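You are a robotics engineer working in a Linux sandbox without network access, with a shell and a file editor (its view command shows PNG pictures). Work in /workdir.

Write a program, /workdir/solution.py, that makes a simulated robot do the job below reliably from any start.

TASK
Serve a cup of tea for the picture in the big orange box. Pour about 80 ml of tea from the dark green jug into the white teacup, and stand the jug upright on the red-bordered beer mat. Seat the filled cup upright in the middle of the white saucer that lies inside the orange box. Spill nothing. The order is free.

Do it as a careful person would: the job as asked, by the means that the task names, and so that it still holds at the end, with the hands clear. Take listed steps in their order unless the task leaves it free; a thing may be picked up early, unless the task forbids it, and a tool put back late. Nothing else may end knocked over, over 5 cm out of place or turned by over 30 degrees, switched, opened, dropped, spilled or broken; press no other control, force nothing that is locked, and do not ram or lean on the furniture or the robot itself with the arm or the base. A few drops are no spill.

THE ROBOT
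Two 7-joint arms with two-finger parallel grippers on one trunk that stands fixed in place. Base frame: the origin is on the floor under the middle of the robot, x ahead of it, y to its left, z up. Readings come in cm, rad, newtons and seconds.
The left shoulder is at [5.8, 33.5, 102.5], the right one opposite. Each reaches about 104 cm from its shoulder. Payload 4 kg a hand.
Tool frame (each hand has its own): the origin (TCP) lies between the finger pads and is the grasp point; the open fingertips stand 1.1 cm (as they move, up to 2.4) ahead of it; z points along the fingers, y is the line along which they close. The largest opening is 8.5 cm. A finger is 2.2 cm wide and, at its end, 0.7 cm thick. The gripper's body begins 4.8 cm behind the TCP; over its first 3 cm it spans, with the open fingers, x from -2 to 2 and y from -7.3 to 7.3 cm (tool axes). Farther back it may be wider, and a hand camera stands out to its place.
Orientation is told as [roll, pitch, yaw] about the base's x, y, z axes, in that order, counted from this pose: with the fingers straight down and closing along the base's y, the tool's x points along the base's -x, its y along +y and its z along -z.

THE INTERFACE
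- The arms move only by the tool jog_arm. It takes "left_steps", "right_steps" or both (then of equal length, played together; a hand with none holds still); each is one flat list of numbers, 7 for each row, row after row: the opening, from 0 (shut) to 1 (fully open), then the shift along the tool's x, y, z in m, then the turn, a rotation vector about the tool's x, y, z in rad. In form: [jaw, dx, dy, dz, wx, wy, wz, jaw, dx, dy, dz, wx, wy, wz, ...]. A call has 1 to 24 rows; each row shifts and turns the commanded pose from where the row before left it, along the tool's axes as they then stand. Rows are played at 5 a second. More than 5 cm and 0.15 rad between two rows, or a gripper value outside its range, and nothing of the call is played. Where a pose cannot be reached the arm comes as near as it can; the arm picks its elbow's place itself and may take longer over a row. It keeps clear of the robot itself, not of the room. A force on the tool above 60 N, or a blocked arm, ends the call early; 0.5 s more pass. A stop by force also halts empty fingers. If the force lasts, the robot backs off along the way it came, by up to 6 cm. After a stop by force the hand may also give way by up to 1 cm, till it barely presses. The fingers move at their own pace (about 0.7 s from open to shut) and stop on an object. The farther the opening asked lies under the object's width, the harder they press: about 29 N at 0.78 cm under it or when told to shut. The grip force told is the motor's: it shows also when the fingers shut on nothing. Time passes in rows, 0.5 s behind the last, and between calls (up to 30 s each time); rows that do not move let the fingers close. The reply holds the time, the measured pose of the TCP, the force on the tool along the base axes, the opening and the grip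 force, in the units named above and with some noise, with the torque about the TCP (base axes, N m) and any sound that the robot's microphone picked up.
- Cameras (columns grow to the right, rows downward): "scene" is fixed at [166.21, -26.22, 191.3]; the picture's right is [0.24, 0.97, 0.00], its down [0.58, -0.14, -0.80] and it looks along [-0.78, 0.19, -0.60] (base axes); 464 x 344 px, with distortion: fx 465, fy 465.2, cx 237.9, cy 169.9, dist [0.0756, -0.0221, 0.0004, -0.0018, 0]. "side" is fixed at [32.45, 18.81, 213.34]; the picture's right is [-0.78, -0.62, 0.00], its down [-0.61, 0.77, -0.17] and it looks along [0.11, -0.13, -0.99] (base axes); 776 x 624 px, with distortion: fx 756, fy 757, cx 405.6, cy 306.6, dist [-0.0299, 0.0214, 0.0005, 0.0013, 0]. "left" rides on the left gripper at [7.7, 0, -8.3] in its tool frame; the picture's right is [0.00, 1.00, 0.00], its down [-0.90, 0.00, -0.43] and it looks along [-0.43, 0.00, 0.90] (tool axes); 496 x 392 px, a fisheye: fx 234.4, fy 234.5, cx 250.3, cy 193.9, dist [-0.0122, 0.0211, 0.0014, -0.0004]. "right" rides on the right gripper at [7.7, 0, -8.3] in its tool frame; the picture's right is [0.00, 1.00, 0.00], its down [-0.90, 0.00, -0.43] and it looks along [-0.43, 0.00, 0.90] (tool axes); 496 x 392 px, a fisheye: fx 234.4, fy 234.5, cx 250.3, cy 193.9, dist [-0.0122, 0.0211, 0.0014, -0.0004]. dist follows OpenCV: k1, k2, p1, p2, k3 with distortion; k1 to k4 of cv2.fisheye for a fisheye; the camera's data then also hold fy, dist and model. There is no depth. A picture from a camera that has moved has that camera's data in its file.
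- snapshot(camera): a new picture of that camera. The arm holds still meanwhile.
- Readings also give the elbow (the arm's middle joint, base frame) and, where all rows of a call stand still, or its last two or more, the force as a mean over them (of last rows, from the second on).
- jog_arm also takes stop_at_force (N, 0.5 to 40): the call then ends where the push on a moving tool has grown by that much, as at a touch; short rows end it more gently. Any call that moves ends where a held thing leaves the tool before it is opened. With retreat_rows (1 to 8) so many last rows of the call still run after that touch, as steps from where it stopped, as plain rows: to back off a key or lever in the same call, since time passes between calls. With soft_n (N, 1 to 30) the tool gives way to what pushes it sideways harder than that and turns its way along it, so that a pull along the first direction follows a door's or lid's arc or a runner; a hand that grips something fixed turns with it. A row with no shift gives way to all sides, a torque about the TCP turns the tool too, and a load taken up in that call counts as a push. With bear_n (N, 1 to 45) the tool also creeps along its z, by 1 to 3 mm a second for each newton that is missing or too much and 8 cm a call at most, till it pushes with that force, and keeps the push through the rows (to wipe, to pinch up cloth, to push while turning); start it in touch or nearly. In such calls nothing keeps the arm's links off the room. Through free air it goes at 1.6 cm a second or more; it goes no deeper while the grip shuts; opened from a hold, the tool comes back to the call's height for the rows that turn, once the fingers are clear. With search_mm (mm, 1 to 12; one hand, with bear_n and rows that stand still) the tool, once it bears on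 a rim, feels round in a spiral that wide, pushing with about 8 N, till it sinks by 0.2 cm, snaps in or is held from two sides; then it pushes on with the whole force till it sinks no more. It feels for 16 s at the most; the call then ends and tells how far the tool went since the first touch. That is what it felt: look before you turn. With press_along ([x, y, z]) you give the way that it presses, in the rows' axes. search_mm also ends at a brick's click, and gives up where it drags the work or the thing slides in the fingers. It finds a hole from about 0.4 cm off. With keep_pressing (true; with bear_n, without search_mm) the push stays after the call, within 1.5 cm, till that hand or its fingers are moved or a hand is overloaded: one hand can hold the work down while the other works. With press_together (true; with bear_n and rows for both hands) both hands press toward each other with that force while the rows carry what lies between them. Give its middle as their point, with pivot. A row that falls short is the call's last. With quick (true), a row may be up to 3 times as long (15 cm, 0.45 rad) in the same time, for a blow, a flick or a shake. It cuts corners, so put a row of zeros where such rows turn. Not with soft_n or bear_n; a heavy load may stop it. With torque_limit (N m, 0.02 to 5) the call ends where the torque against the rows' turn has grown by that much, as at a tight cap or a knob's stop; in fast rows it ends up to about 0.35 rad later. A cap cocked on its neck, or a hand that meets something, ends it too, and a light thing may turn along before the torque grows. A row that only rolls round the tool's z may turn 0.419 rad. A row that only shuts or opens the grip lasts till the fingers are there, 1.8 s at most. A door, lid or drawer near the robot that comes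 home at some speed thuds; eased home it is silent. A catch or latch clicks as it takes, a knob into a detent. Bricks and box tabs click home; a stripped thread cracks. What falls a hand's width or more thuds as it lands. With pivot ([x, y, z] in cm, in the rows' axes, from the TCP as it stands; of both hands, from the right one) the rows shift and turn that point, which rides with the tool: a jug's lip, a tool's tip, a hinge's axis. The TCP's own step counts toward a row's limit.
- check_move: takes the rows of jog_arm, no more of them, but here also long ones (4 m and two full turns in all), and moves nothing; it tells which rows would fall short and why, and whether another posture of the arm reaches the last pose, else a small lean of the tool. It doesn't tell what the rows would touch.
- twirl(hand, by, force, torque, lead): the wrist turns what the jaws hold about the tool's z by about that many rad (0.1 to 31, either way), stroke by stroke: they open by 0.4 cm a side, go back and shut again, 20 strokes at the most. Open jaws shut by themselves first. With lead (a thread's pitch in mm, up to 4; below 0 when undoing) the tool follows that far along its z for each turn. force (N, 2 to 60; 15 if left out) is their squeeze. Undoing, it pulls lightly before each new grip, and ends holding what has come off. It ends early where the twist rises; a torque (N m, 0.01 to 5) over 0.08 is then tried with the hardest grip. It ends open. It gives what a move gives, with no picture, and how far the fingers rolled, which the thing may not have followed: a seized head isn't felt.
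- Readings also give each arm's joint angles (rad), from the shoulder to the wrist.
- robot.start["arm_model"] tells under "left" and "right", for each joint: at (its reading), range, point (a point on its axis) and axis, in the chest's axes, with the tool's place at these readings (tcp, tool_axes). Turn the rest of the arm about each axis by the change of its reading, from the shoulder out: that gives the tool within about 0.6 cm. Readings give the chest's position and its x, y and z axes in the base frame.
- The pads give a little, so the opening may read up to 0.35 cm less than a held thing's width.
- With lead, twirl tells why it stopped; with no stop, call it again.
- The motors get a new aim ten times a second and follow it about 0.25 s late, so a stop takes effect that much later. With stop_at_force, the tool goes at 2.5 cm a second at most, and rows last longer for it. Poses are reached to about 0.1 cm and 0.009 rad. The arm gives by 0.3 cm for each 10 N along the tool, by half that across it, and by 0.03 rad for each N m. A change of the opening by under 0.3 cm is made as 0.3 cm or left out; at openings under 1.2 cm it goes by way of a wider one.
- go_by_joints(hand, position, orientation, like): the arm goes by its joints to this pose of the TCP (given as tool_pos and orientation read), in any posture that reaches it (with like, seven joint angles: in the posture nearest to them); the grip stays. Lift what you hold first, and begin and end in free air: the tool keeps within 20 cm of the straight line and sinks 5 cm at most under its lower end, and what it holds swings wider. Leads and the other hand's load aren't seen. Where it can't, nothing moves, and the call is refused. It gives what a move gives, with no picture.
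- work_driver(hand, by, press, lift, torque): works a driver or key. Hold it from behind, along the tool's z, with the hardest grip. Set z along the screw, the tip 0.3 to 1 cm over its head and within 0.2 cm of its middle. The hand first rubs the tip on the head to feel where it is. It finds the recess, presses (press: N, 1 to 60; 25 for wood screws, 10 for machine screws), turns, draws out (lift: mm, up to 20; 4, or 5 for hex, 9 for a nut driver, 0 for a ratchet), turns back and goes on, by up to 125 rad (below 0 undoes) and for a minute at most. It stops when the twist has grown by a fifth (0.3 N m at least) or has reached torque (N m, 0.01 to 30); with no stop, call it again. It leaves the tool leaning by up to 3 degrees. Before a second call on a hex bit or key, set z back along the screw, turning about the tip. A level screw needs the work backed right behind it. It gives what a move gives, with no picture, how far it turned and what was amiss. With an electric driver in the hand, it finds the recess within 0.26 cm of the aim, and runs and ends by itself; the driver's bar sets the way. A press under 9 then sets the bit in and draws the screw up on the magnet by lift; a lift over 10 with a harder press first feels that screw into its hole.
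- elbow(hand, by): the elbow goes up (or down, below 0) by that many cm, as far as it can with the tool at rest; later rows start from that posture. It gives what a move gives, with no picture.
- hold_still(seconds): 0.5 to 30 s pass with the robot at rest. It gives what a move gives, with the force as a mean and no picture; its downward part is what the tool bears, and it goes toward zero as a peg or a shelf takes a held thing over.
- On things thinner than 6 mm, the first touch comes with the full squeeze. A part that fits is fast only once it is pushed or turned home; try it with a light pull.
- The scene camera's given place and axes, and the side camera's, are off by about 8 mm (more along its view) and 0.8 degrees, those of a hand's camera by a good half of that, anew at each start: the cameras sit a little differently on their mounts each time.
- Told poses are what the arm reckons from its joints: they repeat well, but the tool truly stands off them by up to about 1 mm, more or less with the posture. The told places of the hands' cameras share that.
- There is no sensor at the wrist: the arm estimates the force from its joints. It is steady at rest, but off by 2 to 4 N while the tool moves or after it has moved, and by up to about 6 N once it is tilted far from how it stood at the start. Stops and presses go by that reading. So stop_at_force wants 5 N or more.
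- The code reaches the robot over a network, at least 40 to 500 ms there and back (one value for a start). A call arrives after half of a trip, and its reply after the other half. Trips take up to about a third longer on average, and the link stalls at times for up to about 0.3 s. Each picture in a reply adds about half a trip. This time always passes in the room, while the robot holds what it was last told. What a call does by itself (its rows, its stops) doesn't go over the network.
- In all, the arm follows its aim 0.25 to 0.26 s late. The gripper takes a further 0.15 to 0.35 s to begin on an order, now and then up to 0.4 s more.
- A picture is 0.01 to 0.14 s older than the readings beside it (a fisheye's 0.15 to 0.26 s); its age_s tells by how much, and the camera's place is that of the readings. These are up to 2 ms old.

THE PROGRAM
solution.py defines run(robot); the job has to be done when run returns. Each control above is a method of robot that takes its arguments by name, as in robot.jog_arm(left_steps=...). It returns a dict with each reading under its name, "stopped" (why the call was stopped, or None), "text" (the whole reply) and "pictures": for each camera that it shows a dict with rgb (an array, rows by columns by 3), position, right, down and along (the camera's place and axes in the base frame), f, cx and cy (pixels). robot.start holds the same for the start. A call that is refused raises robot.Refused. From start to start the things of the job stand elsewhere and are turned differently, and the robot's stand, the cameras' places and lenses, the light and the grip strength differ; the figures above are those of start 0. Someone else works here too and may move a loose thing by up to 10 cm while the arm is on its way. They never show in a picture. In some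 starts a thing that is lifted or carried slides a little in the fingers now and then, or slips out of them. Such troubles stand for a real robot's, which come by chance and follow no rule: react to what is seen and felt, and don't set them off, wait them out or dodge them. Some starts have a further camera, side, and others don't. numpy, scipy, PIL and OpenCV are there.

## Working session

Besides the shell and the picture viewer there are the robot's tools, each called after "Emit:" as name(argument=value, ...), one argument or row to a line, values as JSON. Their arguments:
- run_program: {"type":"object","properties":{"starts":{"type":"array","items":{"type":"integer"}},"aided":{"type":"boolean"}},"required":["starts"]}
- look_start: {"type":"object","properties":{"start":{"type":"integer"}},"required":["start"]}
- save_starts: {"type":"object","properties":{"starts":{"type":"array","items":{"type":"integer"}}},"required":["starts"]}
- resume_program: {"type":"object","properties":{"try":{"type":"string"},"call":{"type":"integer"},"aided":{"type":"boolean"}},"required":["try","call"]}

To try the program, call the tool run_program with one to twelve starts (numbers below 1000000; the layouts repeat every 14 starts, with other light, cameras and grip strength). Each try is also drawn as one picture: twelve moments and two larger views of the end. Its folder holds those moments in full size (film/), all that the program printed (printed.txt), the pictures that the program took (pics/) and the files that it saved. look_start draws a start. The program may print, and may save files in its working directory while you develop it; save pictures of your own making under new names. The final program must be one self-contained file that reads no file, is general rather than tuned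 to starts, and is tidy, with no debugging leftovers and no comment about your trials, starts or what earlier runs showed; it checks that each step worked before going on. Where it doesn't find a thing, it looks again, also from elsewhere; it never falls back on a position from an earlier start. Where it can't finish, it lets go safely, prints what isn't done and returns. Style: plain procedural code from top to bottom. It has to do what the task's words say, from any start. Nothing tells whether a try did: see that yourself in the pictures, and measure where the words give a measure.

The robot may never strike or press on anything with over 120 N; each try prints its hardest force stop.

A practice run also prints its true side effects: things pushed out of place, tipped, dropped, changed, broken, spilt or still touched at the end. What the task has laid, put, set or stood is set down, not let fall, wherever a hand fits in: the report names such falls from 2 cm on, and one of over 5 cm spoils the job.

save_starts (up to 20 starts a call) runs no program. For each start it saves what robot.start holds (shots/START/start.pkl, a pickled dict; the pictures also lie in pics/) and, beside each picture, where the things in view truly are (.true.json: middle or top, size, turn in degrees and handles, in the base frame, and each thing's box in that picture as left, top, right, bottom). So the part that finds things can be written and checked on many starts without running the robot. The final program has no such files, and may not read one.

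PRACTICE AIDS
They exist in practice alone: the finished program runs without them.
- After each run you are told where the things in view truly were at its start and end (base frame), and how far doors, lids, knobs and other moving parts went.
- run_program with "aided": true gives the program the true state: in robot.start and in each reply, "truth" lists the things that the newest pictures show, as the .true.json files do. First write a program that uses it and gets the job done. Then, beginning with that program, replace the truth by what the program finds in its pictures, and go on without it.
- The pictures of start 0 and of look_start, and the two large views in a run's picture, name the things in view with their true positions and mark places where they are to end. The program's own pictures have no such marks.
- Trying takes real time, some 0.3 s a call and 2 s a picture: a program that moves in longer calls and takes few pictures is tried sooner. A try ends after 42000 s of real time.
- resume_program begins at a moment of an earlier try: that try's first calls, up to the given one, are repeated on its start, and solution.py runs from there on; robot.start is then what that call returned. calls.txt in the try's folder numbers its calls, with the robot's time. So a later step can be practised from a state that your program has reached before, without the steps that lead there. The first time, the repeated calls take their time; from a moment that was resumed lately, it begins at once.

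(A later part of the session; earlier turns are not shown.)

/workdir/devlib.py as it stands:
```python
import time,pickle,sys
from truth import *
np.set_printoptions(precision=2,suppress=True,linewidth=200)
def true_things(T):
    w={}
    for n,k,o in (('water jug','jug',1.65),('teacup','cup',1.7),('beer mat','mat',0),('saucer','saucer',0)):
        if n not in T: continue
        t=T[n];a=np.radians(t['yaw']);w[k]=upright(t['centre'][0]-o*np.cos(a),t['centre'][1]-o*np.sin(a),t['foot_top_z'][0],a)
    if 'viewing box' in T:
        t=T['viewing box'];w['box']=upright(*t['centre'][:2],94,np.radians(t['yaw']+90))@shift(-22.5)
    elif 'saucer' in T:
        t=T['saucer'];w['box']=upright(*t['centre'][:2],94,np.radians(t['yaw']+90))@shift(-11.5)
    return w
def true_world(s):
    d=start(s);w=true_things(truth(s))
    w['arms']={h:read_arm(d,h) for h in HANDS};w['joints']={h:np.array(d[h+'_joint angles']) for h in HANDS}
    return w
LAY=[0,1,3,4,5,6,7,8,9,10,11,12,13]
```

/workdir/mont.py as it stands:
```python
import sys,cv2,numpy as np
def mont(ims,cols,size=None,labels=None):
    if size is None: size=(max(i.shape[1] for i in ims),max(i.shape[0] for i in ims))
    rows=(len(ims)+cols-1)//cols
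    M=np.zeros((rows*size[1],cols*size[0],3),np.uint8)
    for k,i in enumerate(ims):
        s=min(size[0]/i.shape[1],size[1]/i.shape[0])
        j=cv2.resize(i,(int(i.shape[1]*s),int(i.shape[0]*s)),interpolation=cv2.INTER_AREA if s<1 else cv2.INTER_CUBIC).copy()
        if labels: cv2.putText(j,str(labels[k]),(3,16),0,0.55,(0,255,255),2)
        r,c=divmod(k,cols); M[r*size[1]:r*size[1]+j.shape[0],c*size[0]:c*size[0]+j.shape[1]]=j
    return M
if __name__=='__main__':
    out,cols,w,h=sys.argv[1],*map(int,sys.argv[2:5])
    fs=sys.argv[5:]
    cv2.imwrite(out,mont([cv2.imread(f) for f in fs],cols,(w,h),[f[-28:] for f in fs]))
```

```bash
cd /workdir && cat src/d_move.py src/e_see.py src/f_find.py
```

```text
# ---------------------------------------------------------------- moving

OPEN, SHUT = 1.0, 0.0


def take_in(world, reply):
    """Note the readings of a reply."""
    for hand in HANDS:
        if hand + "_tool_pos" in reply:
            tool = shift(*reply[hand + "_tool_pos"])
            tool[:3, :3] = Rotation.from_euler("xyz", reply[hand + "_orientation"]).as_matrix()
            world["tool"][hand] = tool @ FINGERS_DOWN
            world["joints"][hand] = np.array(reply[hand + "_joint angles"])
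            world["width"][hand] = reply[hand + "_width"]
    return reply


def play(robot, world, hand, poses, **options):
    """Move the tool through the poses, a row for each. Returns why it was stopped, or None."""
    for first in range(0, len(poses), 24):
        rows, last = [], world["tool"][hand]
        for pose in poses[first:first + 24]:
            step = np.linalg.inv(last) @ pose
            rows += [world["jaw"][hand], *(step[:3, 3] / 100), *rotation_vector(step)]
            last = pose
        reply = take_in(world, robot.jog_arm(**{hand + "_steps": [float(x) for x in rows]}, **options))
        if reply["stopped"]:
            return reply["stopped"]
        if miss(world["tool"][hand], last) > 2.0:
            raise Trouble(f"the {hand} hand fell short of its aim")
    return None


def glide(robot, world, hand, poses, step=1.5, turn=0.06, **options):
    """Move the tool in straight lines through the poses, if the arm has room for that."""
    rows, last = [], world["tool"][hand]
    for pose in poses:
        rows += list(between(last, pose, step, turn))
        last = pose
    stopped = play(robot, world, hand, rows, **options)
    if stopped:
        raise Trouble(f"the {hand} hand was stopped: {stopped}")


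def set_jaw(robot, world, hand, opening):
    world["jaw"][hand] = opening
    play(robot, world, hand, [world["tool"][hand]] * 5)


def swing(robot, world, hand, end):
    """Bring the arm to a posture in a straight line of its joints."""
    begin = world["joints"][hand]
    count = int(np.ceil(np.abs(end - begin).max() / 0.7))
    for k in range(1, count + 1):
        joints = begin + (end - begin) * k / count
        (tool,), (points,), _ = forward(world["arms"][hand], joints[None])
        angles = Rotation.from_matrix((tool @ FINGERS_DOWN)[:3, :3]).as_euler("xyz")
        reply = take_in(world, robot.go_by_joints(hand=hand, position=tool[:3, 3].tolist(),
                                                  orientation=angles.tolist(), like=joints.tolist()))
        if reply["stopped"] or np.linalg.norm(reply[hand + "_elbow"] - points[3]) > 3.5:
            raise Trouble(f"the {hand} arm did not reach its posture: {reply['stopped']}")


def travel(robot, world, hand, goal):
    """Bring the empty hand to a posture, round whatever is in the way."""
    route = joint_route(world, hand, goal)
    if route is None:
        raise Trouble(f"no clear way for the {hand} arm")
    for end in route:
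        swing(robot, world, hand, end)


def park(robot, world, hand):
    """Fold the arm and swing it away from the counter, the trunk and the other arm."""
    arm, now = world["arms"][hand], world["joints"][hand]
    joints = np.array([(swing, -0.2, 0.0, 1.55, 0.0, 1.75, np.clip(now[6], -2.5, 2.5)) for swing in np.linspace(-2.9, 2.9, 59)])
    room, tool = arm_room(world, hand, joints)
    behind = -apply(np.linalg.inv(world["box"]), tool[:, :3, 3])[:, 0]
    outward = tool[:, 1, 3] * np.sign(arm["points"][0, 1])
    score = behind + 0.8 * outward - 100 * (np.minimum(room, hand_room(world, tool)) < 2)
    if np.abs(joints[score.argmax()] - now)[:6].max() > 0.2:
        travel(robot, world, hand, joints[score.argmax()])


# ---------------------------------------------------------------- seeing
# A model of a thing is a list of cues. A cue is a line of points on the thing, with two offsets
# across that line as the camera sees it; the colour at the first offset should exceed that at the
# second in a given sense. Colours are logarithms, so exposure and colour cast drop out.

LIGHTER, REDDER = np.array([0.33, 0.34, 0.33]), np.array([1.0, -2.0, 1.0])
GREENER, WHITER, ORANGER = np.array([-1.0, 1.0, 0.0]), np.array([-1.0, 0.3, 0.7]), np.array([1.0, 0.0, -0.4])


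def read_view(picture):
    eye = shift(*picture["position"])
    eye[:3, :3] = Rotation.from_matrix(np.transpose([picture[axis] for axis in ("right", "down", "along")])).as_matrix()
    colour = np.log(cv2.GaussianBlur(picture["rgb"].astype(np.float32), (0, 0), 0.7) + 10)
    lens = [picture["f"], picture.get("fy", picture["f"]), picture["cx"], picture["cy"]]
    return {"eye": eye, "colour": colour, "lens": np.float32(lens), "bend": np.float32(picture.get("dist", [0] * 5)),
            "fisheye": picture.get("model") == "fisheye", "depth": np.full(colour.shape[:2], 1000, np.float32)}


def project(view, points):
    """Pixels of points that are given in the camera's frame."""
    x, y, z = np.moveaxis(points.astype(np.float32), -1, 0)
    k = view["bend"]
    if view["fisheye"]:
        radius = np.hypot(x, y) + 1e-6
        angle = np.arctan2(radius, z)
        square = angle * angle
        scale = angle * (1 + square * (k[0] + square * (k[1] + square * (k[2] + square * k[3])))) / radius
        u, v, outside = x * scale, y * scale, angle > 1.04
    else:
        x, y = x / np.maximum(z, 1), y / np.maximum(z, 1)
        square = x * x + y * y
        scale = 1 + square * (k[0] + square * (k[1] + square * k[4]))
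        u = x * scale + 2 * k[2] * x * y + k[3] * (square + 2 * x * x)
        v = y * scale + 2 * k[3] * x * y + k[2] * (square + 2 * y * y)
        outside = square > 1.2
    fx, fy, cx, cy = view["lens"]
    return np.where(outside, np.float32(-9), u * fx + cx), v * fy + cy


def hide(view, balls):
    """Mark what lies behind these balls as hidden."""
    fx, fy, cx, cy = view["lens"]
    rows, columns = view["depth"].shape
    u, v = np.meshgrid((np.arange(1.5, columns, 4) - cx) / fx, (np.arange(1.5, rows, 4) - cy) / fy)
    radius = np.hypot(u, v) + 1e-6
    angle = radius if view["fisheye"] else np.arctan(radius)
    rays = np.stack([np.sin(angle) * u / radius, np.sin(angle) * v / radius, np.cos(angle)], -1)
    centres = apply(np.linalg.inv(view["eye"]), balls[:, :3])
    along, distance = rays @ centres.T, np.linalg.norm(centres, axis=1)
    met = (along > 0) & (distance ** 2 - along ** 2 < balls[:, 3] ** 2) & (distance > balls[:, 3])
    depth = np.where(met, distance, 1000).min(-1).astype(np.float32)
    view["depth"] = cv2.resize(depth, (columns, rows), interpolation=cv2.INTER_NEAREST)


def colour_at(view, points):
    """Colours at rows of points in the camera's frame; nan where they are hidden or out of the picture."""
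    u, v = project(view, points)
    colour = cv2.remap(view["colour"], u, v, cv2.INTER_LINEAR, borderValue=[np.nan] * 3)
    colour[cv2.remap(view["depth"], u, v, cv2.INTER_NEAREST) ** 2 < (points * points).sum(-1)] = np.nan
    return colour


def ring(radius, z, count=36, start=0.0, end=2 * np.pi):
    angle = start + (end - start) * (np.arange(count) + 0.5) / count
    return (np.c_[radius * np.cos(angle), radius * np.sin(angle), np.full(count, z)],
            np.c_[-np.sin(angle), np.cos(angle), np.zeros(count)])


def line(corners, step):
    points, tangents = [], []
    for a, b in itertools.pairwise(np.array(corners, float)):
        count = int(np.ceil(np.linalg.norm(b - a) / step))
        points += [a + (b - a) * (k + 0.5) / count for k in range(count)]
        tangents += [(b - a) / np.linalg.norm(b - a)] * count
    return np.array(points), np.array(tangents)


def agreement(view, cues, poses):
    """How well each cue is borne out (-1 to 1) at each pose, and how much of it is in sight."""
    poses = (np.linalg.inv(view["eye"]) @ poses).astype(np.float32)
    scores, seen = [], []
    for (points, tangents), first, second, sense, clear in cues:
        points = apply(poses, np.float32(points))
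        across = np.cross(np.float32(tangents) @ np.swapaxes(poses[:, :3, :3], 1, 2), -points)
        across /= np.sqrt((across * across).sum(-1, keepdims=True)) + 1e-6
        here, there = colour_at(view, points + first * across), colour_at(view, points + second * across)
        step = np.abs(here - there) @ np.float32(LIGHTER) if sense is None else (here - there) @ np.float32(sense)
        visible = np.isfinite(step)
        step = np.where(visible, step / (np.abs(step) + clear), 0)
        seen.append(visible.mean(1))
        scores.append(step.mean(1) / np.maximum(seen[-1], 0.5))
    return np.transpose(scores), np.transpose(seen)


def settle(rate, pose, spread, count=240):
    """The pose near this one that rates best, by sampling ever closer round the best samples."""
    middle, scatter = np.zeros(6), np.diag(np.square(spread))
    for _ in range(7):
        trials = CHANCE.multivariate_normal(middle, scatter, count, method="eigh")
        best = trials[np.argsort(-rate(pose @ small_motion(trials)))[:count // 10]]
        middle, scatter = best.mean(0), 1.3 * np.cov(best.T) + 0.08 * scatter
    return pose @ small_motion(middle)


def finger_cues(slack):
    """The outline of the open finger pads, in the tool's frame."""
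    cues = []
    for side in (1, -1):
        corners = [(1.1, 4.96, 0.3), (1.1, 4.96, 1.05), (1.1, 4.26, 1.05), (-1.1, 4.26, 1.05), (-1.1, 4.26, -2.4)]
        outline = line((np.array(corners) * [1, side, 1])[::side], 0.2)
        cues += [(outline, slack, -slack, None, 0.25), (outline, slack, -slack, -WHITER, 0.25)]
    return cues


def camera_error(views):
    """How the fingers seem displaced in pictures of the open hand; the views are in the tool's frame."""
    usual, pose = np.array([0.55, 0.55, 0.55, 1.0, 1.0, 0.012]), np.eye(4)
    for slack, spread, count in ((0.2, [0.6, 0.6, 0.6, 0, 0, 0.008], 1200), (0.07, [0.1, 0.1, 0.1, 0, 0, 0.008], 240)):
        def rate(poses):
            score = np.mean([agreement(view, finger_cues(slack), poses)[0] for view in views], (0, 2))
            return score - 0.004 * np.square(np.c_[poses[:, :3, 3], rotation_vector(poses)] / usual).sum(1)
        pose = settle(rate, pose, spread, count)
    return pose
# ---------------------------------------------------------------- finding

# Half of the jug's rim, from the handle to the lip.
JUG_RIM = np.array([(3.0, 0), (2.77, 1.15), (2.1, 2.1), (1.15, 2.77), (0, 3.0), (-1.0, 2.82), (-2.0, 2.25), (-3.0, 1.35),
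                    (-3.55, 0.65), (-3.8, 0.15)])
JUG_OUTLINE = np.r_[JUG_RIM, JUG_RIM[::-1] * [1, -1]] @ [[1, 0, -0.065], [0, 1, 0]] + [0, 0, 8.35]
HANDLES = {"jug": [(3.5, 0, 7.85), (4.8, 0, 8.0), (5.7, 0, 7.4), (6.15, 0, 6.3), (5.9, 0, 4.3)],
           "cup": [(4.4, 0, 5.0), (5.6, 0, 5.3), (6.6, 0, 4.7), (6.95, 0, 3.6), (6.4, 0, 2.4)]}
SURE = {"jug": 0.3, "cup": 0.3, "mat": 0.3, "saucer": 0.3}


def body_cues(name, slack):
    """What tells where the thing stands; slack is how far off (cm) it may be tried."""
    count = 24 if slack > 0.25 else 60
    if name == "cup":
        rim = ring(3.9, 6.05, count)
        return [(rim, 0, -0.2 - 2 * slack, REDDER, 0.4), (rim, 0, 0.2 + 2 * slack, REDDER, 0.4)]
    if name == "jug":
        rim = ring(2.87, 8.5, count)
        return [(rim, 0.15 - slack, 0.15 + slack, GREENER - 0.5 * LIGHTER, 0.3), (rim, -0.3, 1.5, GREENER, 0.3),
                (rim, -2.0, 1.5, -LIGHTER, 0.4)]
    if name == "saucer":
        rim = ring(7.2, 2.25, count)
        return [(rim, -0.1 - slack, -0.1 + slack, None, 0.15), (rim, -0.9, 0.9, WHITER, 0.2)]
    square = np.array([(1, -1, 0), (1, 1, 0), (-1, 1, 0), (-1, -1, 0), (1, -1, 0)])
    border, edge = (line(square * half + [0, 0, MAT_HEIGHT], 8 * half / count) for half in (3.8, 4.65))
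    return [(border, 0, -0.3 - 2 * slack, REDDER - LIGHTER, 0.2), (edge, -slack - 0.1, slack + 0.1, WHITER + LIGHTER, 0.4)]


def turn_cues(name, slack):
    """What tells how a jug or cup is turned."""
    handle = line(HANDLES[name], 0.3)
    sense = GREENER - 0.5 * LIGHTER if name == "jug" else WHITER + 0.5 * LIGHTER
    cues = [(handle, 0, side * (0.45 + 2 * slack), sense, 0.3) for side in (1, -1)]
    if name == "jug":
        spout = line(JUG_OUTLINE[6:-6], 0.3)
        cues.append((spout, -slack, slack, sense, 0.3))
    return cues


def peaks(poses, scores, count, gap):
    """The best poses, no two of them nearer than gap."""
    found = []
    for _ in range(count):
        found.append(poses[np.argmax(scores)])
        scores = np.where(apart(poses, found[-1]) < gap, -9, scores)
    return found


def rated(view, cues, poses):
    return np.concatenate([agreement(view, cues, poses[k:k + 4000])[0].mean(1) for k in range(0, len(poses), 4000)])


def find(view, name, places):
    """The thing's likeliest pose near these poses, how sure that is, and how sure its turn is."""
    if name == "mat":
        places = np.concatenate([places @ spin(2, yaw) for yaw in np.arange(6) * np.pi / 12])
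    results = []
    for pose in peaks(places, rated(view, body_cues(name, 0.35), places), 4, 2.5):
        fine = np.clip(np.linalg.norm(pose[:3, 3] - view["eye"][:3, 3]) / 250, 0.08, 0.24)
        turn = 0.1 * (name == "mat")
        for slack, spread in ((0.24, [0.5, 0.5, 0, 0, 0, turn]), (fine, [0.1, 0.1, 0, 0, 0, turn / 3])):
            cues = body_cues(name, slack)
            pose = settle(lambda poses: rated(view, cues, poses), pose, spread, 100)
        scores, seen = agreement(view, cues, pose[None])
        results.append(((scores.mean() + scores.min()) / 2, seen.min(), pose, fine))
    score, seen, pose, fine = max(results, key=lambda result: result[0])
    if name not in HANDLES:
        return pose, score, 1.0
    turned = pose @ spin(2, np.radians(np.arange(0, 360, 1.5)))
    scores = rated(view, turn_cues(name, fine), turned)
    return turned[scores.argmax()], score, scores.max()


def box_edges(step):
    """Each edge of the box: a point on it, the normals of the two faces that meet there, and its line."""
    corners = np.array([(x, side * half, z) for x, half in ((0, BOX_HALF), (BOX_DEPTH, BOX_BACK_HALF))
                        for side in (-1, 1) for z in (BOX_UNDERSIDE, BOX_TOP)])
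    faces = [(0, 1, 3, 2), (4, 6, 7, 5), (0, 4, 5, 1), (2, 3, 7, 6), (0, 2, 6, 4), (1, 5, 7, 3)]
    normals = {}
    for face in faces:
        for a, b in itertools.pairwise(face + face[:1]):
            normals[a, b] = np.cross(corners[face[1]] - corners[face[0]], corners[face[2]] - corners[face[1]])
    return [(corners[a], normals[a, b], normals[b, a], line(corners[[a, b]], step)) for a, b in normals if a < b]


def box_score(views, poses, slack, step):
    """How well the views show the box at these poses: it is a lighter orange than what lies round its outline."""
    total = np.zeros(len(poses))
    for view in views:
        eye = (np.linalg.inv(poses) @ view["eye"])[:, :3, 3]
        for centre, first, second, edge in box_edges(step):
            outline = 1.0 * ((eye - centre) @ first > 0) - ((eye - centre) @ second > 0)
            rows = np.flatnonzero(outline)
            if len(rows):
                score, seen = agreement(view, [(edge, -slack, slack, ORANGER, 0.4)], poses[rows])
                total[rows] += outline[rows] * score[:, 0] * np.maximum(seen[:, 0], 0.5)
    return total


def places_round(pose, xs, ys, z, step=0.6):
    x, y = np.meshgrid(np.arange(*xs, step), np.arange(*ys, step))
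    return pose @ shift(x.ravel(), y.ravel(), z - pose[2, 3])


def find_box(views):
    """The box's pose and how sure it is. Its outline is matched; a saucer inside tells its opening from its side."""
    floor = places_round(np.eye(4), (0, 120), (-120, 120), COUNTER_Z + BOX_FLOOR, 1.0)
    saucer = sum(cv2.dilate(rated(view, body_cues("saucer", 0.45), floor).reshape(240, 120), np.ones((13, 13))).clip(0.25)
                 - 0.25 for view in views)

    def rate(poses, slack, step):
        x, y = (poses @ shift(BOX_DEPTH / 4))[:, :2, 3].astype(int).T
        return box_score(views, poses, slack, step) + 3 * saucer[(y + 120).clip(0, 239), x.clip(0, 119)]

    x, y, yaw = np.meshgrid(np.arange(10, 111, 4.0), np.arange(-100, 101, 4.0), np.radians(np.arange(-84, 85, 6.0)))
    poses = upright(x.ravel(), y.ravel(), COUNTER_Z, yaw.ravel()) @ shift(-BOX_DEPTH / 2)
    poses = poses[np.linalg.inv(poses)[:, 0, 3] < -15]
    found = [settle(lambda trials: rate(trials, 2.0, 5.0), pose, [2, 2, 0, 0, 0, 0.05], 80)
             for pose in peaks(poses, rate(poses, 3.0, 7.0), 12, 4.0)]
    found = np.array([fit_box(views, pose, 1.2) for pose in found])
    scores = rate(found, 1.2, 3.0)
    return found[scores.argmax()], scores.max()


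def fit_box(views, pose, slack):
    return settle(lambda trials: box_score(views, trials, slack, 4.0), pose, [1, 1, 0, 0, 0, 0.02], 80)


def fit_rim(view, name, pose):
    """The pose near this one, at any height, that best fits the rim of a jug or cup close by; and how well."""
    for slack, spread, count in ((0.3, 0.6, 400), (0.07, 0.15, 200)):
        outline = line(JUG_OUTLINE[1:-1], 0.25)
        cues = body_cues(name, slack) if name == "cup" else [
            (outline, -slack, slack, GREENER - 0.5 * LIGHTER, 0.25), (outline, -slack, slack, None, 0.25)]
        pose = settle(lambda poses: rated(view, cues, poses), pose, [spread, spread, spread, 0, 0, 0], count)
    return pose, rated(view, cues, pose[None])[0]


def tea_in_cup(view, cup):
    """The tea (ml) by where it darkens the cup's far wall, and how plain that is."""
    cup, _ = fit_rim(view, "cup", cup)
    x, y = (np.linalg.inv(cup) @ view["eye"])[:2, 3]
    wall = ring(3.6, 0.0, 40, np.arctan2(-y, -x) - 1.1, np.arctan2(-y, -x) + 1.1)
    levels = np.arange(0.8, 5.0, 0.03)
    scores = rated(view, [(wall, 0.1, -0.1, LIGHTER, 0.3)], cup @ shift(z=levels))
    return ML_PER_CM * (levels[scores.argmax()] - EMPTY_LEVEL), scores.max()
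```

```bash
cd /workdir && cat src/g_look.py src/h_job.py devrun.py
```

```text
# ---------------------------------------------------------------- looking

THINGS = ("jug", "cup", "mat", "saucer")
# Where to look, in the box's frame: beside the box, and inside it.
COUNTER_SPOTS = np.array([(18, 56, 0), (30, 48, 0), (10, 70, 0), (32, 70, 0), (6, 44, 0), (18, -56, 0), (18, 56, 0)])
BOX_SPOTS = np.array([(11, 0, 0), (14, 6, 0), (14, -6, 0), (22, 0, 0)]) + [0, 0, BOX_FLOOR]


def body_balls(world):
    """Balls that cover the whole robot."""
    return np.concatenate([rest_of_robot(world, hand) for hand in HANDS])


def balls_of(name, pose):
    return np.c_[apply(pose, BALLS[name][:, :3]), BALLS[name][:, 3]]


def locate_box(robot, world):
    """Find the box in all cameras' pictures; if it isn't plain, draw the hands back and look again."""
    pictures = robot.start["pictures"]
    for _ in range(4):
        for picture in pictures.values():
            world["box_views"].append(read_view(picture))
            hide(world["box_views"][-1], body_balls(world))
        world["box"], score = find_box(world["box_views"])
        if score > 2.5 * len(world["box_views"]) / len(pictures):
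            return
        for hand in HANDS:
            glide(robot, world, hand, [shift(-4, 0, 5) @ world["tool"][hand] @ spin(1, 0.2)])
        pictures = {camera: robot.snapshot(camera=camera)["pictures"][camera] for camera in pictures}
    raise Trouble("the orange box is not to be found")


def hand_view(robot, world, hand, fingers_free):
    """A new view from the hand's camera. Its true seat is measured on the open fingers whenever they are free."""
    view, seat = read_view(robot.snapshot(camera=hand)["pictures"][hand]), world["seat"][hand]
    if fingers_free:
        world["finger_views"][hand] = world["finger_views"][hand][-4:] + [dict(view, eye=seat)]
        world["true_seat"][hand] = np.linalg.inv(camera_error(world["finger_views"][hand])) @ seat
    view["eye"] = view["eye"] @ np.linalg.inv(seat) @ world["true_seat"][hand]
    return view


def in_sight(world, view, places, reach):
    """Which of these places the view shows from above, within reach and not behind the box."""
    eye, points = view["eye"][:3, 3], places[:, :3, 3] + [0, 0, 2]
    distance = np.linalg.norm(eye - points, axis=1)
    return (distance < reach) & (eye[2] - points[:, 2] > 0.42 * distance) & (line_of_sight(world, eye, points) > 0.8)


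def search_areas(world, name):
    """Where the thing may stand: first where it stood, then round there, and if it is lost, anywhere."""
    inside = COUNTER_Z + BOX_FLOOR
    if name in world:
        for half in (1.3, 13):
            yield places_round(shift(*world[name][:3, 3]), (-half, half), (-half, half), world[name][2, 3])
    if name in world["lost"] and name != "saucer":
        yield places_round(world["box"], (-4, 52), (-96, 96), COUNTER_Z)
    if name in world["lost"] and name in ("cup", "saucer"):
        yield places_round(world["box"], (3, 36), (-20, 20), inside + SAUCER_WELL * (name == "cup"))


def note_things(world, view):
    """Bring the things' poses up to date from a view; one that should be plain to see and isn't counts as lost."""
    held = world["held"] and world["held"]["thing"]
    balls = np.r_[body_balls(world), balls_of(held, held_pose(world))] if held else body_balls(world)
    for name in THINGS:
        if name == "mat":
            balls = np.concatenate([balls] + [balls_of(other, world[other]) for other in BALLS
                                              if other in world and other != held and other not in world["lost"]])
        if name in ("jug", "mat"):
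            hide(view, balls)
        if name == held:
            continue
        for places in search_areas(world, name):
            places = places[in_sight(world, view, places, 62)]
            pose, score, turn_score = find(view, name, places) if len(places) else (None, 0, 0)
            if score > SURE[name]:
                note_pose(world, name, pose, turn_score, np.linalg.norm(pose[:3, 3] - view["eye"][:3, 3]))
                break
        else:
            if name in world and in_sight(world, view, world[name][None], 42)[0]:
                if agreement(view, body_cues(name, 0.35), world[name][None])[1].min() > 0.9:
                    world["lost"].add(name)


def note_pose(world, name, pose, turn_score, distance):
    """Take a sighting over, unless an earlier one from nearer by tells the same better."""
    if name not in world["lost"] and apart(pose, world[name]) < 0.6 + distance / 25:
        if distance > world["seen_from"][name] + 8:
            return
        if turn_score < 0.2:
            pose = upright(*pose[:3, 3], yaw_of(world[name]))
    world[name], world["seen_from"][name] = pose, distance
    world["lost"].discard(name)


def look(robot, world, hand, fingers_free=False):
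    view = hand_view(robot, world, hand, fingers_free)
    if world["held"]:
        check_grip(world, view)
    note_things(world, view)
    return view


def held_pose(world):
    return world["tool"][world["held"]["hand"]] @ np.linalg.inv(world["held"]["grasp"])


def check_grip(world, view):
    """Note how far the held thing has slid in the fingers since it was taken."""
    held = world["held"]
    pose, score = fit_rim(view, held["thing"], held_pose(world))
    offset = (np.linalg.inv(held_pose(world)) @ pose)[:3, 3]
    if score < 0.25 or abs(world["width"][held["hand"]] - held["width"]) > 0.5:
        raise Trouble(f"the {held['thing']} is not where it was in the fingers")
    moved = offset - held.setdefault("offset", offset)
    if np.linalg.norm(moved) > (0.35 if held["thing"] == "cup" else 0.9):
        held["grasp"] = shift(*-moved) @ held["grasp"]
        held["slid"] += np.linalg.norm(moved)


def look_at(robot, world, target):
    """Bring a hand's camera to where it sees the target well, each time from another side, and look."""
    inside = target[2] > COUNTER_Z + 3
    leans, distance = ((52, 40, 64), 22) if inside else ((12, 27, 42), 32)
    options = []
    for hand in HANDS:
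        joints, scores = plan_vantage(dict(world, other_makes_way=True), hand, target, leans, distance)
        options += [(score + CHANCE.uniform(0, 1) + (hand == world["hand"]), hand, posture)
                    for posture, score in zip(joints, scores)]
    if options:
        _, hand, posture = max(options, key=lambda option: option[0])
        take_turn(robot, world, hand)
        travel(robot, world, hand, posture)
        world["box_views"] = world["box_views"][-7:] + [look(robot, world, hand, True)]
        world["box"] = fit_box(world["box_views"], world["box"], 0.8)


def take_turn(robot, world, hand):
    """Get the other arm out of this one's way."""
    world["hand"] = hand
    park(robot, world, HANDS[1 - HANDS.index(hand)])


def survey(robot, world):
    """Look for whatever is lost: where it was last seen, then from place to place."""
    for name in THINGS:
        targets = list(apply(world["box"], BOX_SPOTS if name == "saucer" else COUNTER_SPOTS))
        for target in [world[name][:3, 3]] + targets if name in world else targets:
            if name in world["lost"]:
                look_at(robot, world, target)
    if world["lost"]:
        raise Trouble("not to be found: " + ", ".join(sorted(world["lost"])))
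# ---------------------------------------------------------------- handling

GRIP_WIDTHS = {"jug": (6.25, 7.0), "cup": (7.5, 8.35)}


def pick(robot, world, job):
    """Take the job's thing, with a look at it on the way in, and lift it a little."""
    hand, name, grasp = job["hand"], job["thing"], job["plan"]["grasp"]
    planned = world[name]
    travel(robot, world, hand, job["plan"]["first"])
    for short in (4.5, 0.0):
        look(robot, world, hand, short > 0)
        if name in world["lost"] or apart(world[name], planned) > 1.5 or abs(yaw_of(np.linalg.inv(planned) @ world[name])) > 0.25:
            raise Trouble(f"the {name} does not stand as it did")
        tool = world[name] @ grasp
        if short:
            glide(robot, world, hand, [tool @ shift(z=-STAND_OFF)])
        glide(robot, world, hand, [tool @ shift(z=-short)], step=0.5, stop_at_force=9)
    set_jaw(robot, world, hand, SHUT)
    world["held"] = {"hand": hand, "thing": name, "grasp": grasp, "width": world["width"][hand], "slid": 0.0,
                     "trail": [world["joints"][hand]]}
    if not GRIP_WIDTHS[name][0] < world["width"][hand] < GRIP_WIDTHS[name][1]:
        raise Trouble(f"the fingers did not shut on the {name}'s body")
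    look(robot, world, hand)
    glide(robot, world, hand, [shift(z=CARRY_HEIGHT) @ world["tool"][hand]], step=0.5)
    world["held"]["trail"] = [world["joints"][hand]]


def can_stand(world, pose):
    """Whether a thing that is held at this pose can be set straight down on the bare counter."""
    x, y, z = (np.linalg.inv(world["box"]) @ pose)[:3, 3]
    return x > 0 and BOX_HALF + 4 < abs(y) < 76 and z < 6 and apart(pose, world["mat"]) > 9.5


def legs_of(plan, job):
    """A plan's way up to the pour or the setting down, cut in short legs: rows of tool poses, then any postures."""
    way = plan["way"][:-3 if job["use"] == "pour" else -2 if "path" in plan else -1]
    tools = pose_at(spread(way[None], 1.2, 0.05)[0]) @ plan["grasp"]
    return np.array_split(tools, np.ceil(len(tools) / 8)) + list(plan.get("path", [])[1:])


def carry(robot, world, job):
    """Carry the held thing on, with a look after each leg; plan anew when something has moved."""
    hand, held = job["hand"], world["held"]
    needed = [name for name in (job["onto"], "cup" if job["use"] == "pour" else None) if name]
    planned, legs = None, None
    for _ in range(80):
        look(robot, world, hand)
        if held["slid"] > 0.8 and (job["thing"] == "jug" or can_stand(world, held_pose(world))):
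            raise Trouble(f"the {job['thing']} has slid in the fingers")
        if world["lost"] & set(needed):
            raise Trouble("no longer in sight: " + ", ".join(sorted(world["lost"])))
        now = [world[name] for name in THINGS if name != job["thing"]] + [shift(held["slid"])]
        if planned is None or apart(np.array(now), np.array(planned)).max() > 0.8:
            loose = dict(world, margin=-0.7)
            plan = choose(plan_job(loose, hand, job, plan_from_hand(world, hand, job["thing"], held["grasp"])))
            if plan is None:
                raise Trouble(f"no way on with the {job['thing']}")
            planned, legs = now, legs_of(plan, job)
        if not legs:
            return
        leg = legs.pop(0)
        if leg.ndim == 1:
            swing(robot, world, hand, leg)
        else:
            glide(robot, world, hand, leg, step=2.0, turn=0.1)
        held["trail"].append(world["joints"][hand])
    raise Trouble(f"the way with the {job['thing']} does not end")


def tip_jug(robot, world, yaw, tip, pace):
    """Tip the held jug about its lip over the cup, at that pace (rad a row)."""
    tips = np.linspace(tilt_of(held_pose(world)), tip, int(abs(tip - tilt_of(held_pose(world))) / pace) + 2)[1:]
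    tools = pose_at(pour_station(world["pour_cup"], yaw, tips)) @ world["held"]["grasp"]
    glide(robot, world, world["held"]["hand"], tools, step=2.0, turn=0.1)


def pour(robot, world, hand):
    """Tip the jug in small steps, watching the tea rise in the cup, then right it and measure."""
    held, yaw = world["held"], yaw_of(held_pose(world))
    world["pour_cup"], tip = world["cup"], max(world["tipped"] - 0.1, np.radians(25))
    try:
        tip_jug(robot, world, yaw, tip, 0.035)
        while True:
            view = look(robot, world, hand)
            if held["slid"] > 0.8 or "cup" in world["lost"] or apart(world["cup"], world["pour_cup"]) > 1.0:
                raise Trouble("the jug or the cup has shifted during the pour")
            note_tea(world, view)
            if world["ml"] > WANTED_ML - 3 or tip >= POUR_TIP[-1]:
                break
            step = np.clip(0.8 * (WANTED_ML - world["ml"]) / ML_PER_RAD, 0.02, 0.085)
            world["tipped"] = tip = min(max(tip, world["tipped"]) + step, POUR_TIP[-1])
            tip_jug(robot, world, yaw, tip, 0.014)
            robot.hold_still(seconds=2.0)
    finally:
        tip_jug(robot, world, yaw, 0.0, 0.04)
    robot.hold_still(seconds=1.0)
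    note_tea(world, look(robot, world, hand))


def note_tea(world, view):
    ml, plain = tea_in_cup(view, world["cup"])
    if plain > 0.25:
        world["ml"] = ml


def set_down(robot, world, z):
    """Lower the held thing till it stands on something at about that height, and open the fingers."""
    hand, held = world["held"]["hand"], world["held"]
    if world["width"][hand] > 4:
        lowest = shift(z=z - 0.8 - held_pose(world)[2, 3]) @ world["tool"][hand]
        for _ in range(2):
            play(robot, world, hand, between(world["tool"][hand], lowest, 0.12), stop_at_force=6)
            if held_pose(world)[2, 3] < z + 0.3:
                break
    world[held["thing"]] = upright(*held_pose(world)[:2, 3], z, yaw_of(held_pose(world)))
    world["seen_from"][held["thing"]], world["held"] = np.inf, None
    set_jaw(robot, world, hand, OPEN)


def put(robot, world, job):
    """Stand the held thing on its goal, draw the hand back and see how it stands."""
    hand, goal = job["hand"], goal_of(world, job)
    over = upright(*goal[:2], held_pose(world)[2, 3], yaw_of(held_pose(world)))
    glide(robot, world, hand, [over @ world["held"]["grasp"], upright(*goal + [0, 0, 1.2], yaw_of(over)) @ world["held"]["grasp"]],
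          step=0.5)
    set_down(robot, world, goal[2])
    glide(robot, world, hand, backing_off(world["tool"][hand][None])[0, [3, -1]], step=1.0)
    world["lost"].add(job["thing"])
    look(robot, world, hand, True)


def do_job(robot, world, job):
    take_turn(robot, world, job["hand"])
    plan = choose(plan_job(world, job["hand"], job, plan_pick(world, job["hand"], job["thing"], job["use"])))
    if plan is None:
        raise Trouble("the other arm is in the way")
    pick(robot, world, dict(job, plan=plan))
    carry(robot, world, job)
    if job["use"] == "pour":
        while world["ml"] < ENOUGH_ML and world["tipped"] < POUR_TIP[-1]:
            pour(robot, world, job["hand"])
        job = dict(job, use="move")
        carry(robot, world, job)
    put(robot, world, job)


def let_go(robot, world):
    """After trouble: stand what is still held where it is safe, and lift the open hand clear."""
    hand, held = world["hand"], world["held"]
    if held:
        while world["width"][hand] > 4 and held["trail"] and not can_stand(world, held_pose(world)):
            swing(robot, world, hand, held["trail"].pop())
        in_box = gap_to_box(world["box"], held_pose(world)[None, :3, 3])[0] < 6 and apart(held_pose(world), world["saucer"]) < 20
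        set_down(robot, world, COUNTER_Z + (BOX_FLOOR + SAUCER_WELL) * in_box)
        world["lost"].add(held["thing"])
    rise = COUNTER_Z + CLEAR_HEIGHT + 3 - world["tool"][hand][2, 3]
    if held or rise > 1:
        glide(robot, world, hand, [shift(z=max(rise, 7.0 * bool(held))) @ world["tool"][hand]], step=0.8)


# ---------------------------------------------------------------- the whole job

def begin(robot):
    """All that is known about the robot and the room, as it is at the start."""
    world = {"arms": {hand: read_arm(robot.start, hand) for hand in HANDS}, "joints": {}, "tool": {}, "width": {},
             "jaw": dict.fromkeys(HANDS, OPEN), "hand": HANDS[0], "held": None, "margin": 0.2, "ml": 0.0, "tipped": 0.0,
             "lost": set(THINGS), "seen_from": {}, "box_views": [], "seat": {}, "true_seat": {}, "finger_views": {}}
    take_in(world, robot.start)
    for hand in HANDS:
        view = read_view(robot.start["pictures"][hand])
        world["seat"][hand] = np.linalg.inv(world["tool"][hand]) @ view["eye"]
        world["finger_views"][hand] = [dict(view, eye=world["seat"][hand])]
    return world


def run(robot):
    world = begin(robot)
    locate_box(robot, world)
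    for _ in range(10):
        try:
            survey(robot, world)
            if next_goal(world) is None:
                break
            job = next_job(world)
            if job is None:
                break
            print(job["hand"], job["use"], job["thing"], job["onto"])
            do_job(robot, world, job)
        except (Trouble, robot.Refused) as trouble:
            print(trouble)
            let_go(robot, world)
    park(robot, world, world["hand"])
    print("end", world["ml"], next_goal(world))


import pickle,sys,time,traceback,builtins
np.set_printoptions(precision=2,suppress=True,linewidth=200)
LOG=[];TRUE={};WORLD=[None];T0=time.time()
def true_things(T):
    w={}
    for n,k,o in (('water jug','jug',1.65),('teacup','cup',1.7),('beer mat','mat',0),('saucer','saucer',0)):
        if n not in T: continue
        t=T[n];a=np.radians(t['yaw']);w[k]=upright(t['centre'][0]-o*np.cos(a),t['centre'][1]-o*np.sin(a),t['foot_top_z'][0],a)
    return w
def state(w):
    if w is None: return {}
    return {k:(dict(v) if isinstance(v,dict) else set(v) if isinstance(v,set) else v) for k,v in w.items() if k not in ('arms','box_views','finger_views')}
class Spy:
    def __init__(s,robot): s.r=robot;s.start=robot.start;s.Refused=robot.Refused;s.note('start','',{},robot.start,{})
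    def note(s,n,tag,k,r,w):
        LOG.append((n,tag,k,r,w))
        for t in r.get('truth') or []: TRUE[t['name']]=t
        extra=[l for l in r['text'].split('\n') if not l.startswith(('left_','right_','chest','time','left joints allow','right joints allow'))]
        if n in('jog_arm','go_by_joints') and (extra or r['stopped']) and not (r['stopped'] and 'set_down' in tag and 'force' in r['stopped']): print('   [%d %s %s %s]'%(len(LOG)-1,n,tag,r.get('time_s')),r['stopped'],extra)
    def __getattr__(s,n):
        def f(**k):
            fr=sys._getframe(1);tags=[]
            while fr and fr.f_code.co_name!='run': tags.append(fr.f_code.co_name);fr=fr.f_back
            tag='/'.join(t for t in tags[::-1] if t not in ('hand_view','look','play','glide','do_job','main_run'));w=state(WORLD[0])
            r=getattr(s.r,n)(**k);s.note(n,tag,k,r,w);return r
        return f
main_run=run;_begin=begin
def begin(robot): WORLD[0]=_begin(robot);return WORLD[0]
def run(robot):
    try: main_run(Spy(robot))
    except Exception: traceback.print_exc(file=sys.stdout)
    finally:
        LOG.append(('end','',{},{},state(WORLD[0])));pickle.dump(LOG,open('log.pkl','wb'))
        print('calls',len(LOG),'pics',sum(l[0]=='snapshot' for l in LOG),'real %.0f'%(time.time()-T0))
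```

```bash
cd /workdir && cat dv.py tl.py lv2.py; ls runs | tail -20; du -sh runs; df -h . | tail -1
```

```text
# dev helpers for vision
import glob
for f in sorted(glob.glob('src/[a-y]_*.py')): exec(open(f).read())
exec(open('devlib.py').read())
from mont import mont
def tool_of(r,h):
    t=shift(*r[h+'_tool_pos']);t[:3,:3]=Rotation.from_euler('xyz',r[h+'_orientation']).as_matrix();return t@FINGERS_DOWN
def snaps(run):
    "(index,tag,camera,picture,last readings,truth dict)"
    L=pickle.load(open(f'runs/{run}/log.pkl','rb'));T={};out=[];R={}
    for i,(n,t,k,r) in enumerate(L):
        if 'left_tool_pos' in r or 'right_tool_pos' in r: R={**R,**{a:b for a,b in r.items() if a!='pictures'}}
        T={**T,**{x['name']:x for x in r.get('truth') or []}}
        for c,p in (r.get('pictures') or {}).items(): out.append((i,t or n,c,p,R,T))
    return out
def draw(pic,view,items,z=1,gamma=0.7):
    im=cv2.resize((((pic['rgb'][...,::-1]/255.)**gamma)*255).astype(np.uint8),None,fx=z,fy=z,interpolation=cv2.INTER_CUBIC)
    for cues,pose,col in items:
        for (P,_),*_ in cues:
            u,v=project(view,apply(np.linalg.inv(view['eye'])@pose,P))
            for a,b in zip(u,v): cv2.circle(im,(int(((a+.5)*z-.5)*8),int(((b+.5)*z-.5)*8)),6,col,-1,cv2.LINE_AA,3)
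    return im
def calib(S,h):
    vs=[]
    for i,t,c,p,R,T in S:
        if c==h and R[h+'_width']>8.4 and not t.endswith((' at','open','near')):
            v=read_view(p);v['eye']=np.linalg.inv(tool_of(R,h))@v['eye'];vs.append(v)
    return camera_error(vs[-5:]),vs
def cview(x,E):
    i,t,c,p,R,T=x;v=read_view(p)
    if c in HANDS: v['eye']=tool_of(R,c)@np.linalg.inv(E[c])@np.linalg.inv(tool_of(R,c))@v['eye']
    return v
def rect(v,P,z,half,px=400,g=0.6):
    a=np.linspace(-half,half,px);X=np.stack(np.broadcast_arrays(a[None],-a[:,None],z),-1)
    col=np.exp(colour_at(v,apply(np.linalg.inv(v['eye'])@P,X)))-10
    im=np.ascontiguousarray((np.clip(np.nan_to_num(col)/255,0,1)**g*255).astype(np.uint8)[...,::-1])
    for x in range(-int(half),int(half)+1):
        for y in range(-int(half),int(half)+1):
            cv2.circle(im,(round((x+half)/(2*half)*(px-1)),round((y+half)/(2*half)*(px-1))),2 if x*y==0 else 1,(255,255,0),-1)
    return im
def robot_balls(d,arms):
    B=[arms['left']['trunk']]
    for h in HANDS:
        _,pts,_=forward(arms[h],np.array(d[h+'_joint angles'])[None])
        B+=[np.c_[link_centres(pts)[0],ARM_BALLS[:,3]],np.c_[apply(tool_of(d,h),HAND_BALLS[:,:3]),HAND_BALLS[:,3]]]
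    return np.concatenate(B)
def load(run):
    "snapshots: (index,tag,view corrected,picture,world before,world after,true things)"
    L=pickle.load(open(f'runs/{run}/log.pkl','rb'));T={};out=[]
    for i,(n,tag,k,r,w) in enumerate(L[:-1]):
        T.update({x['name']:x for x in r.get('truth') or []})
        if n=='snapshot':
            c=k['camera'];p=r['pictures'][c];v=read_view(p);a=L[i+1][4]
            if c in HANDS: v['eye']=v['eye']@np.linalg.inv(a['seat'][c])@a['true_seat'][c]
            out.append((i,tag,v,p,w,a,true_things(T)))
    return out
exec(open('dv.py').read())
L=pickle.load(open(f'runs/{sys.argv[1]}/log.pkl','rb'));a,b=(int(x) for x in (sys.argv[2:4] or (0,9999)));T={};t=0
for i,(n,tag,k,r,w) in enumerate(L[:-1]):
    T.update({x['name']:x for x in r.get('truth') or []});t=r.get('time_s',t)
    if not a<=i<b: continue
    o=''
    if n=='snapshot':
        W=true_things(T);v=L[i+1][4];held=(v.get('held') or {}).get('thing')
        for m in ('jug','cup','mat','saucer','box'):
            if m in v and m in W and m!=held: o+=' %s %.1f,%.1f,%d'%(m[0]+'?'*(m in v['lost']),*(v[m]-W[m])[:2,3],np.degrees(wrap(yaw_of(v[m])-yaw_of(W[m]))) if m in('jug','cup','box') else 0)
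        o+=' ml %.0f tip %.0f'%(v['ml'],np.degrees(v['tipped']))
        if held: o+=' slid %.1f w %.2f'%(v['held']['slid'],v['width'][v['hand']])
    if n=='snapshot' or r['stopped'] or len(sys.argv)>4: print(i,t,n[:4],tag,r['stopped'] or '',o)
exec(open('dv.py').read())
def tea(view,cup):
    cup,_=fit_rim(view,'cup',cup);x, y = (np.linalg.inv(cup) @ view["eye"])[:2, 3]
    wall = ring(3.6, 0.0, 40, np.arctan2(-y, -x) - 1.1, np.arctan2(-y, -x) + 1.1)
    levels = np.arange(0.8, 5.0, 0.02);o=''
    for cues in ([(wall,.1,-.1,LIGHTER,.3)],[(wall,.1,-.1,WHITER,.3)],[(wall,.1,-.1,WHITER+LIGHTER,.6)],[(wall,.2,-.2,WHITER+0.5*LIGHTER,.5)]):
        sc=rated(view,cues,cup@shift(z=levels));o+=' | %.2f %.2f'%(levels[sc.argmax()],sc.max())
    return o+' dz %.2f'%(cup[2,3]-94)
for run in ('011_start7','011_start8'):
    S=snaps(run);E={h:calib(S,h)[0] for h in HANDS}
    for x in S:
        if x[1] in('beside','tip 66 later','tip 70 later','righted','cup standoff','cup near','cup gripped'): print(run,x[1],tea(cview(x,E),true_things(x[5])['cup']))
for run in ('016_start7','016_start4'):
    for i,tag,v,p,w,a,W in [x for x in load(run) if x[1]=='pour'][:15]: print(i,tea(v,a['cup']))
003_start0
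004_start0
005_start6
006_start0
007_start6
008_start6
009_start5
009_start6
010_start6
011_start7
011_start8
012_start7
013_start8
015_start4
016_start4
016_start5
016_start7
642M	runs
/dev/vda        252G  2.2G   79G   3% /
```

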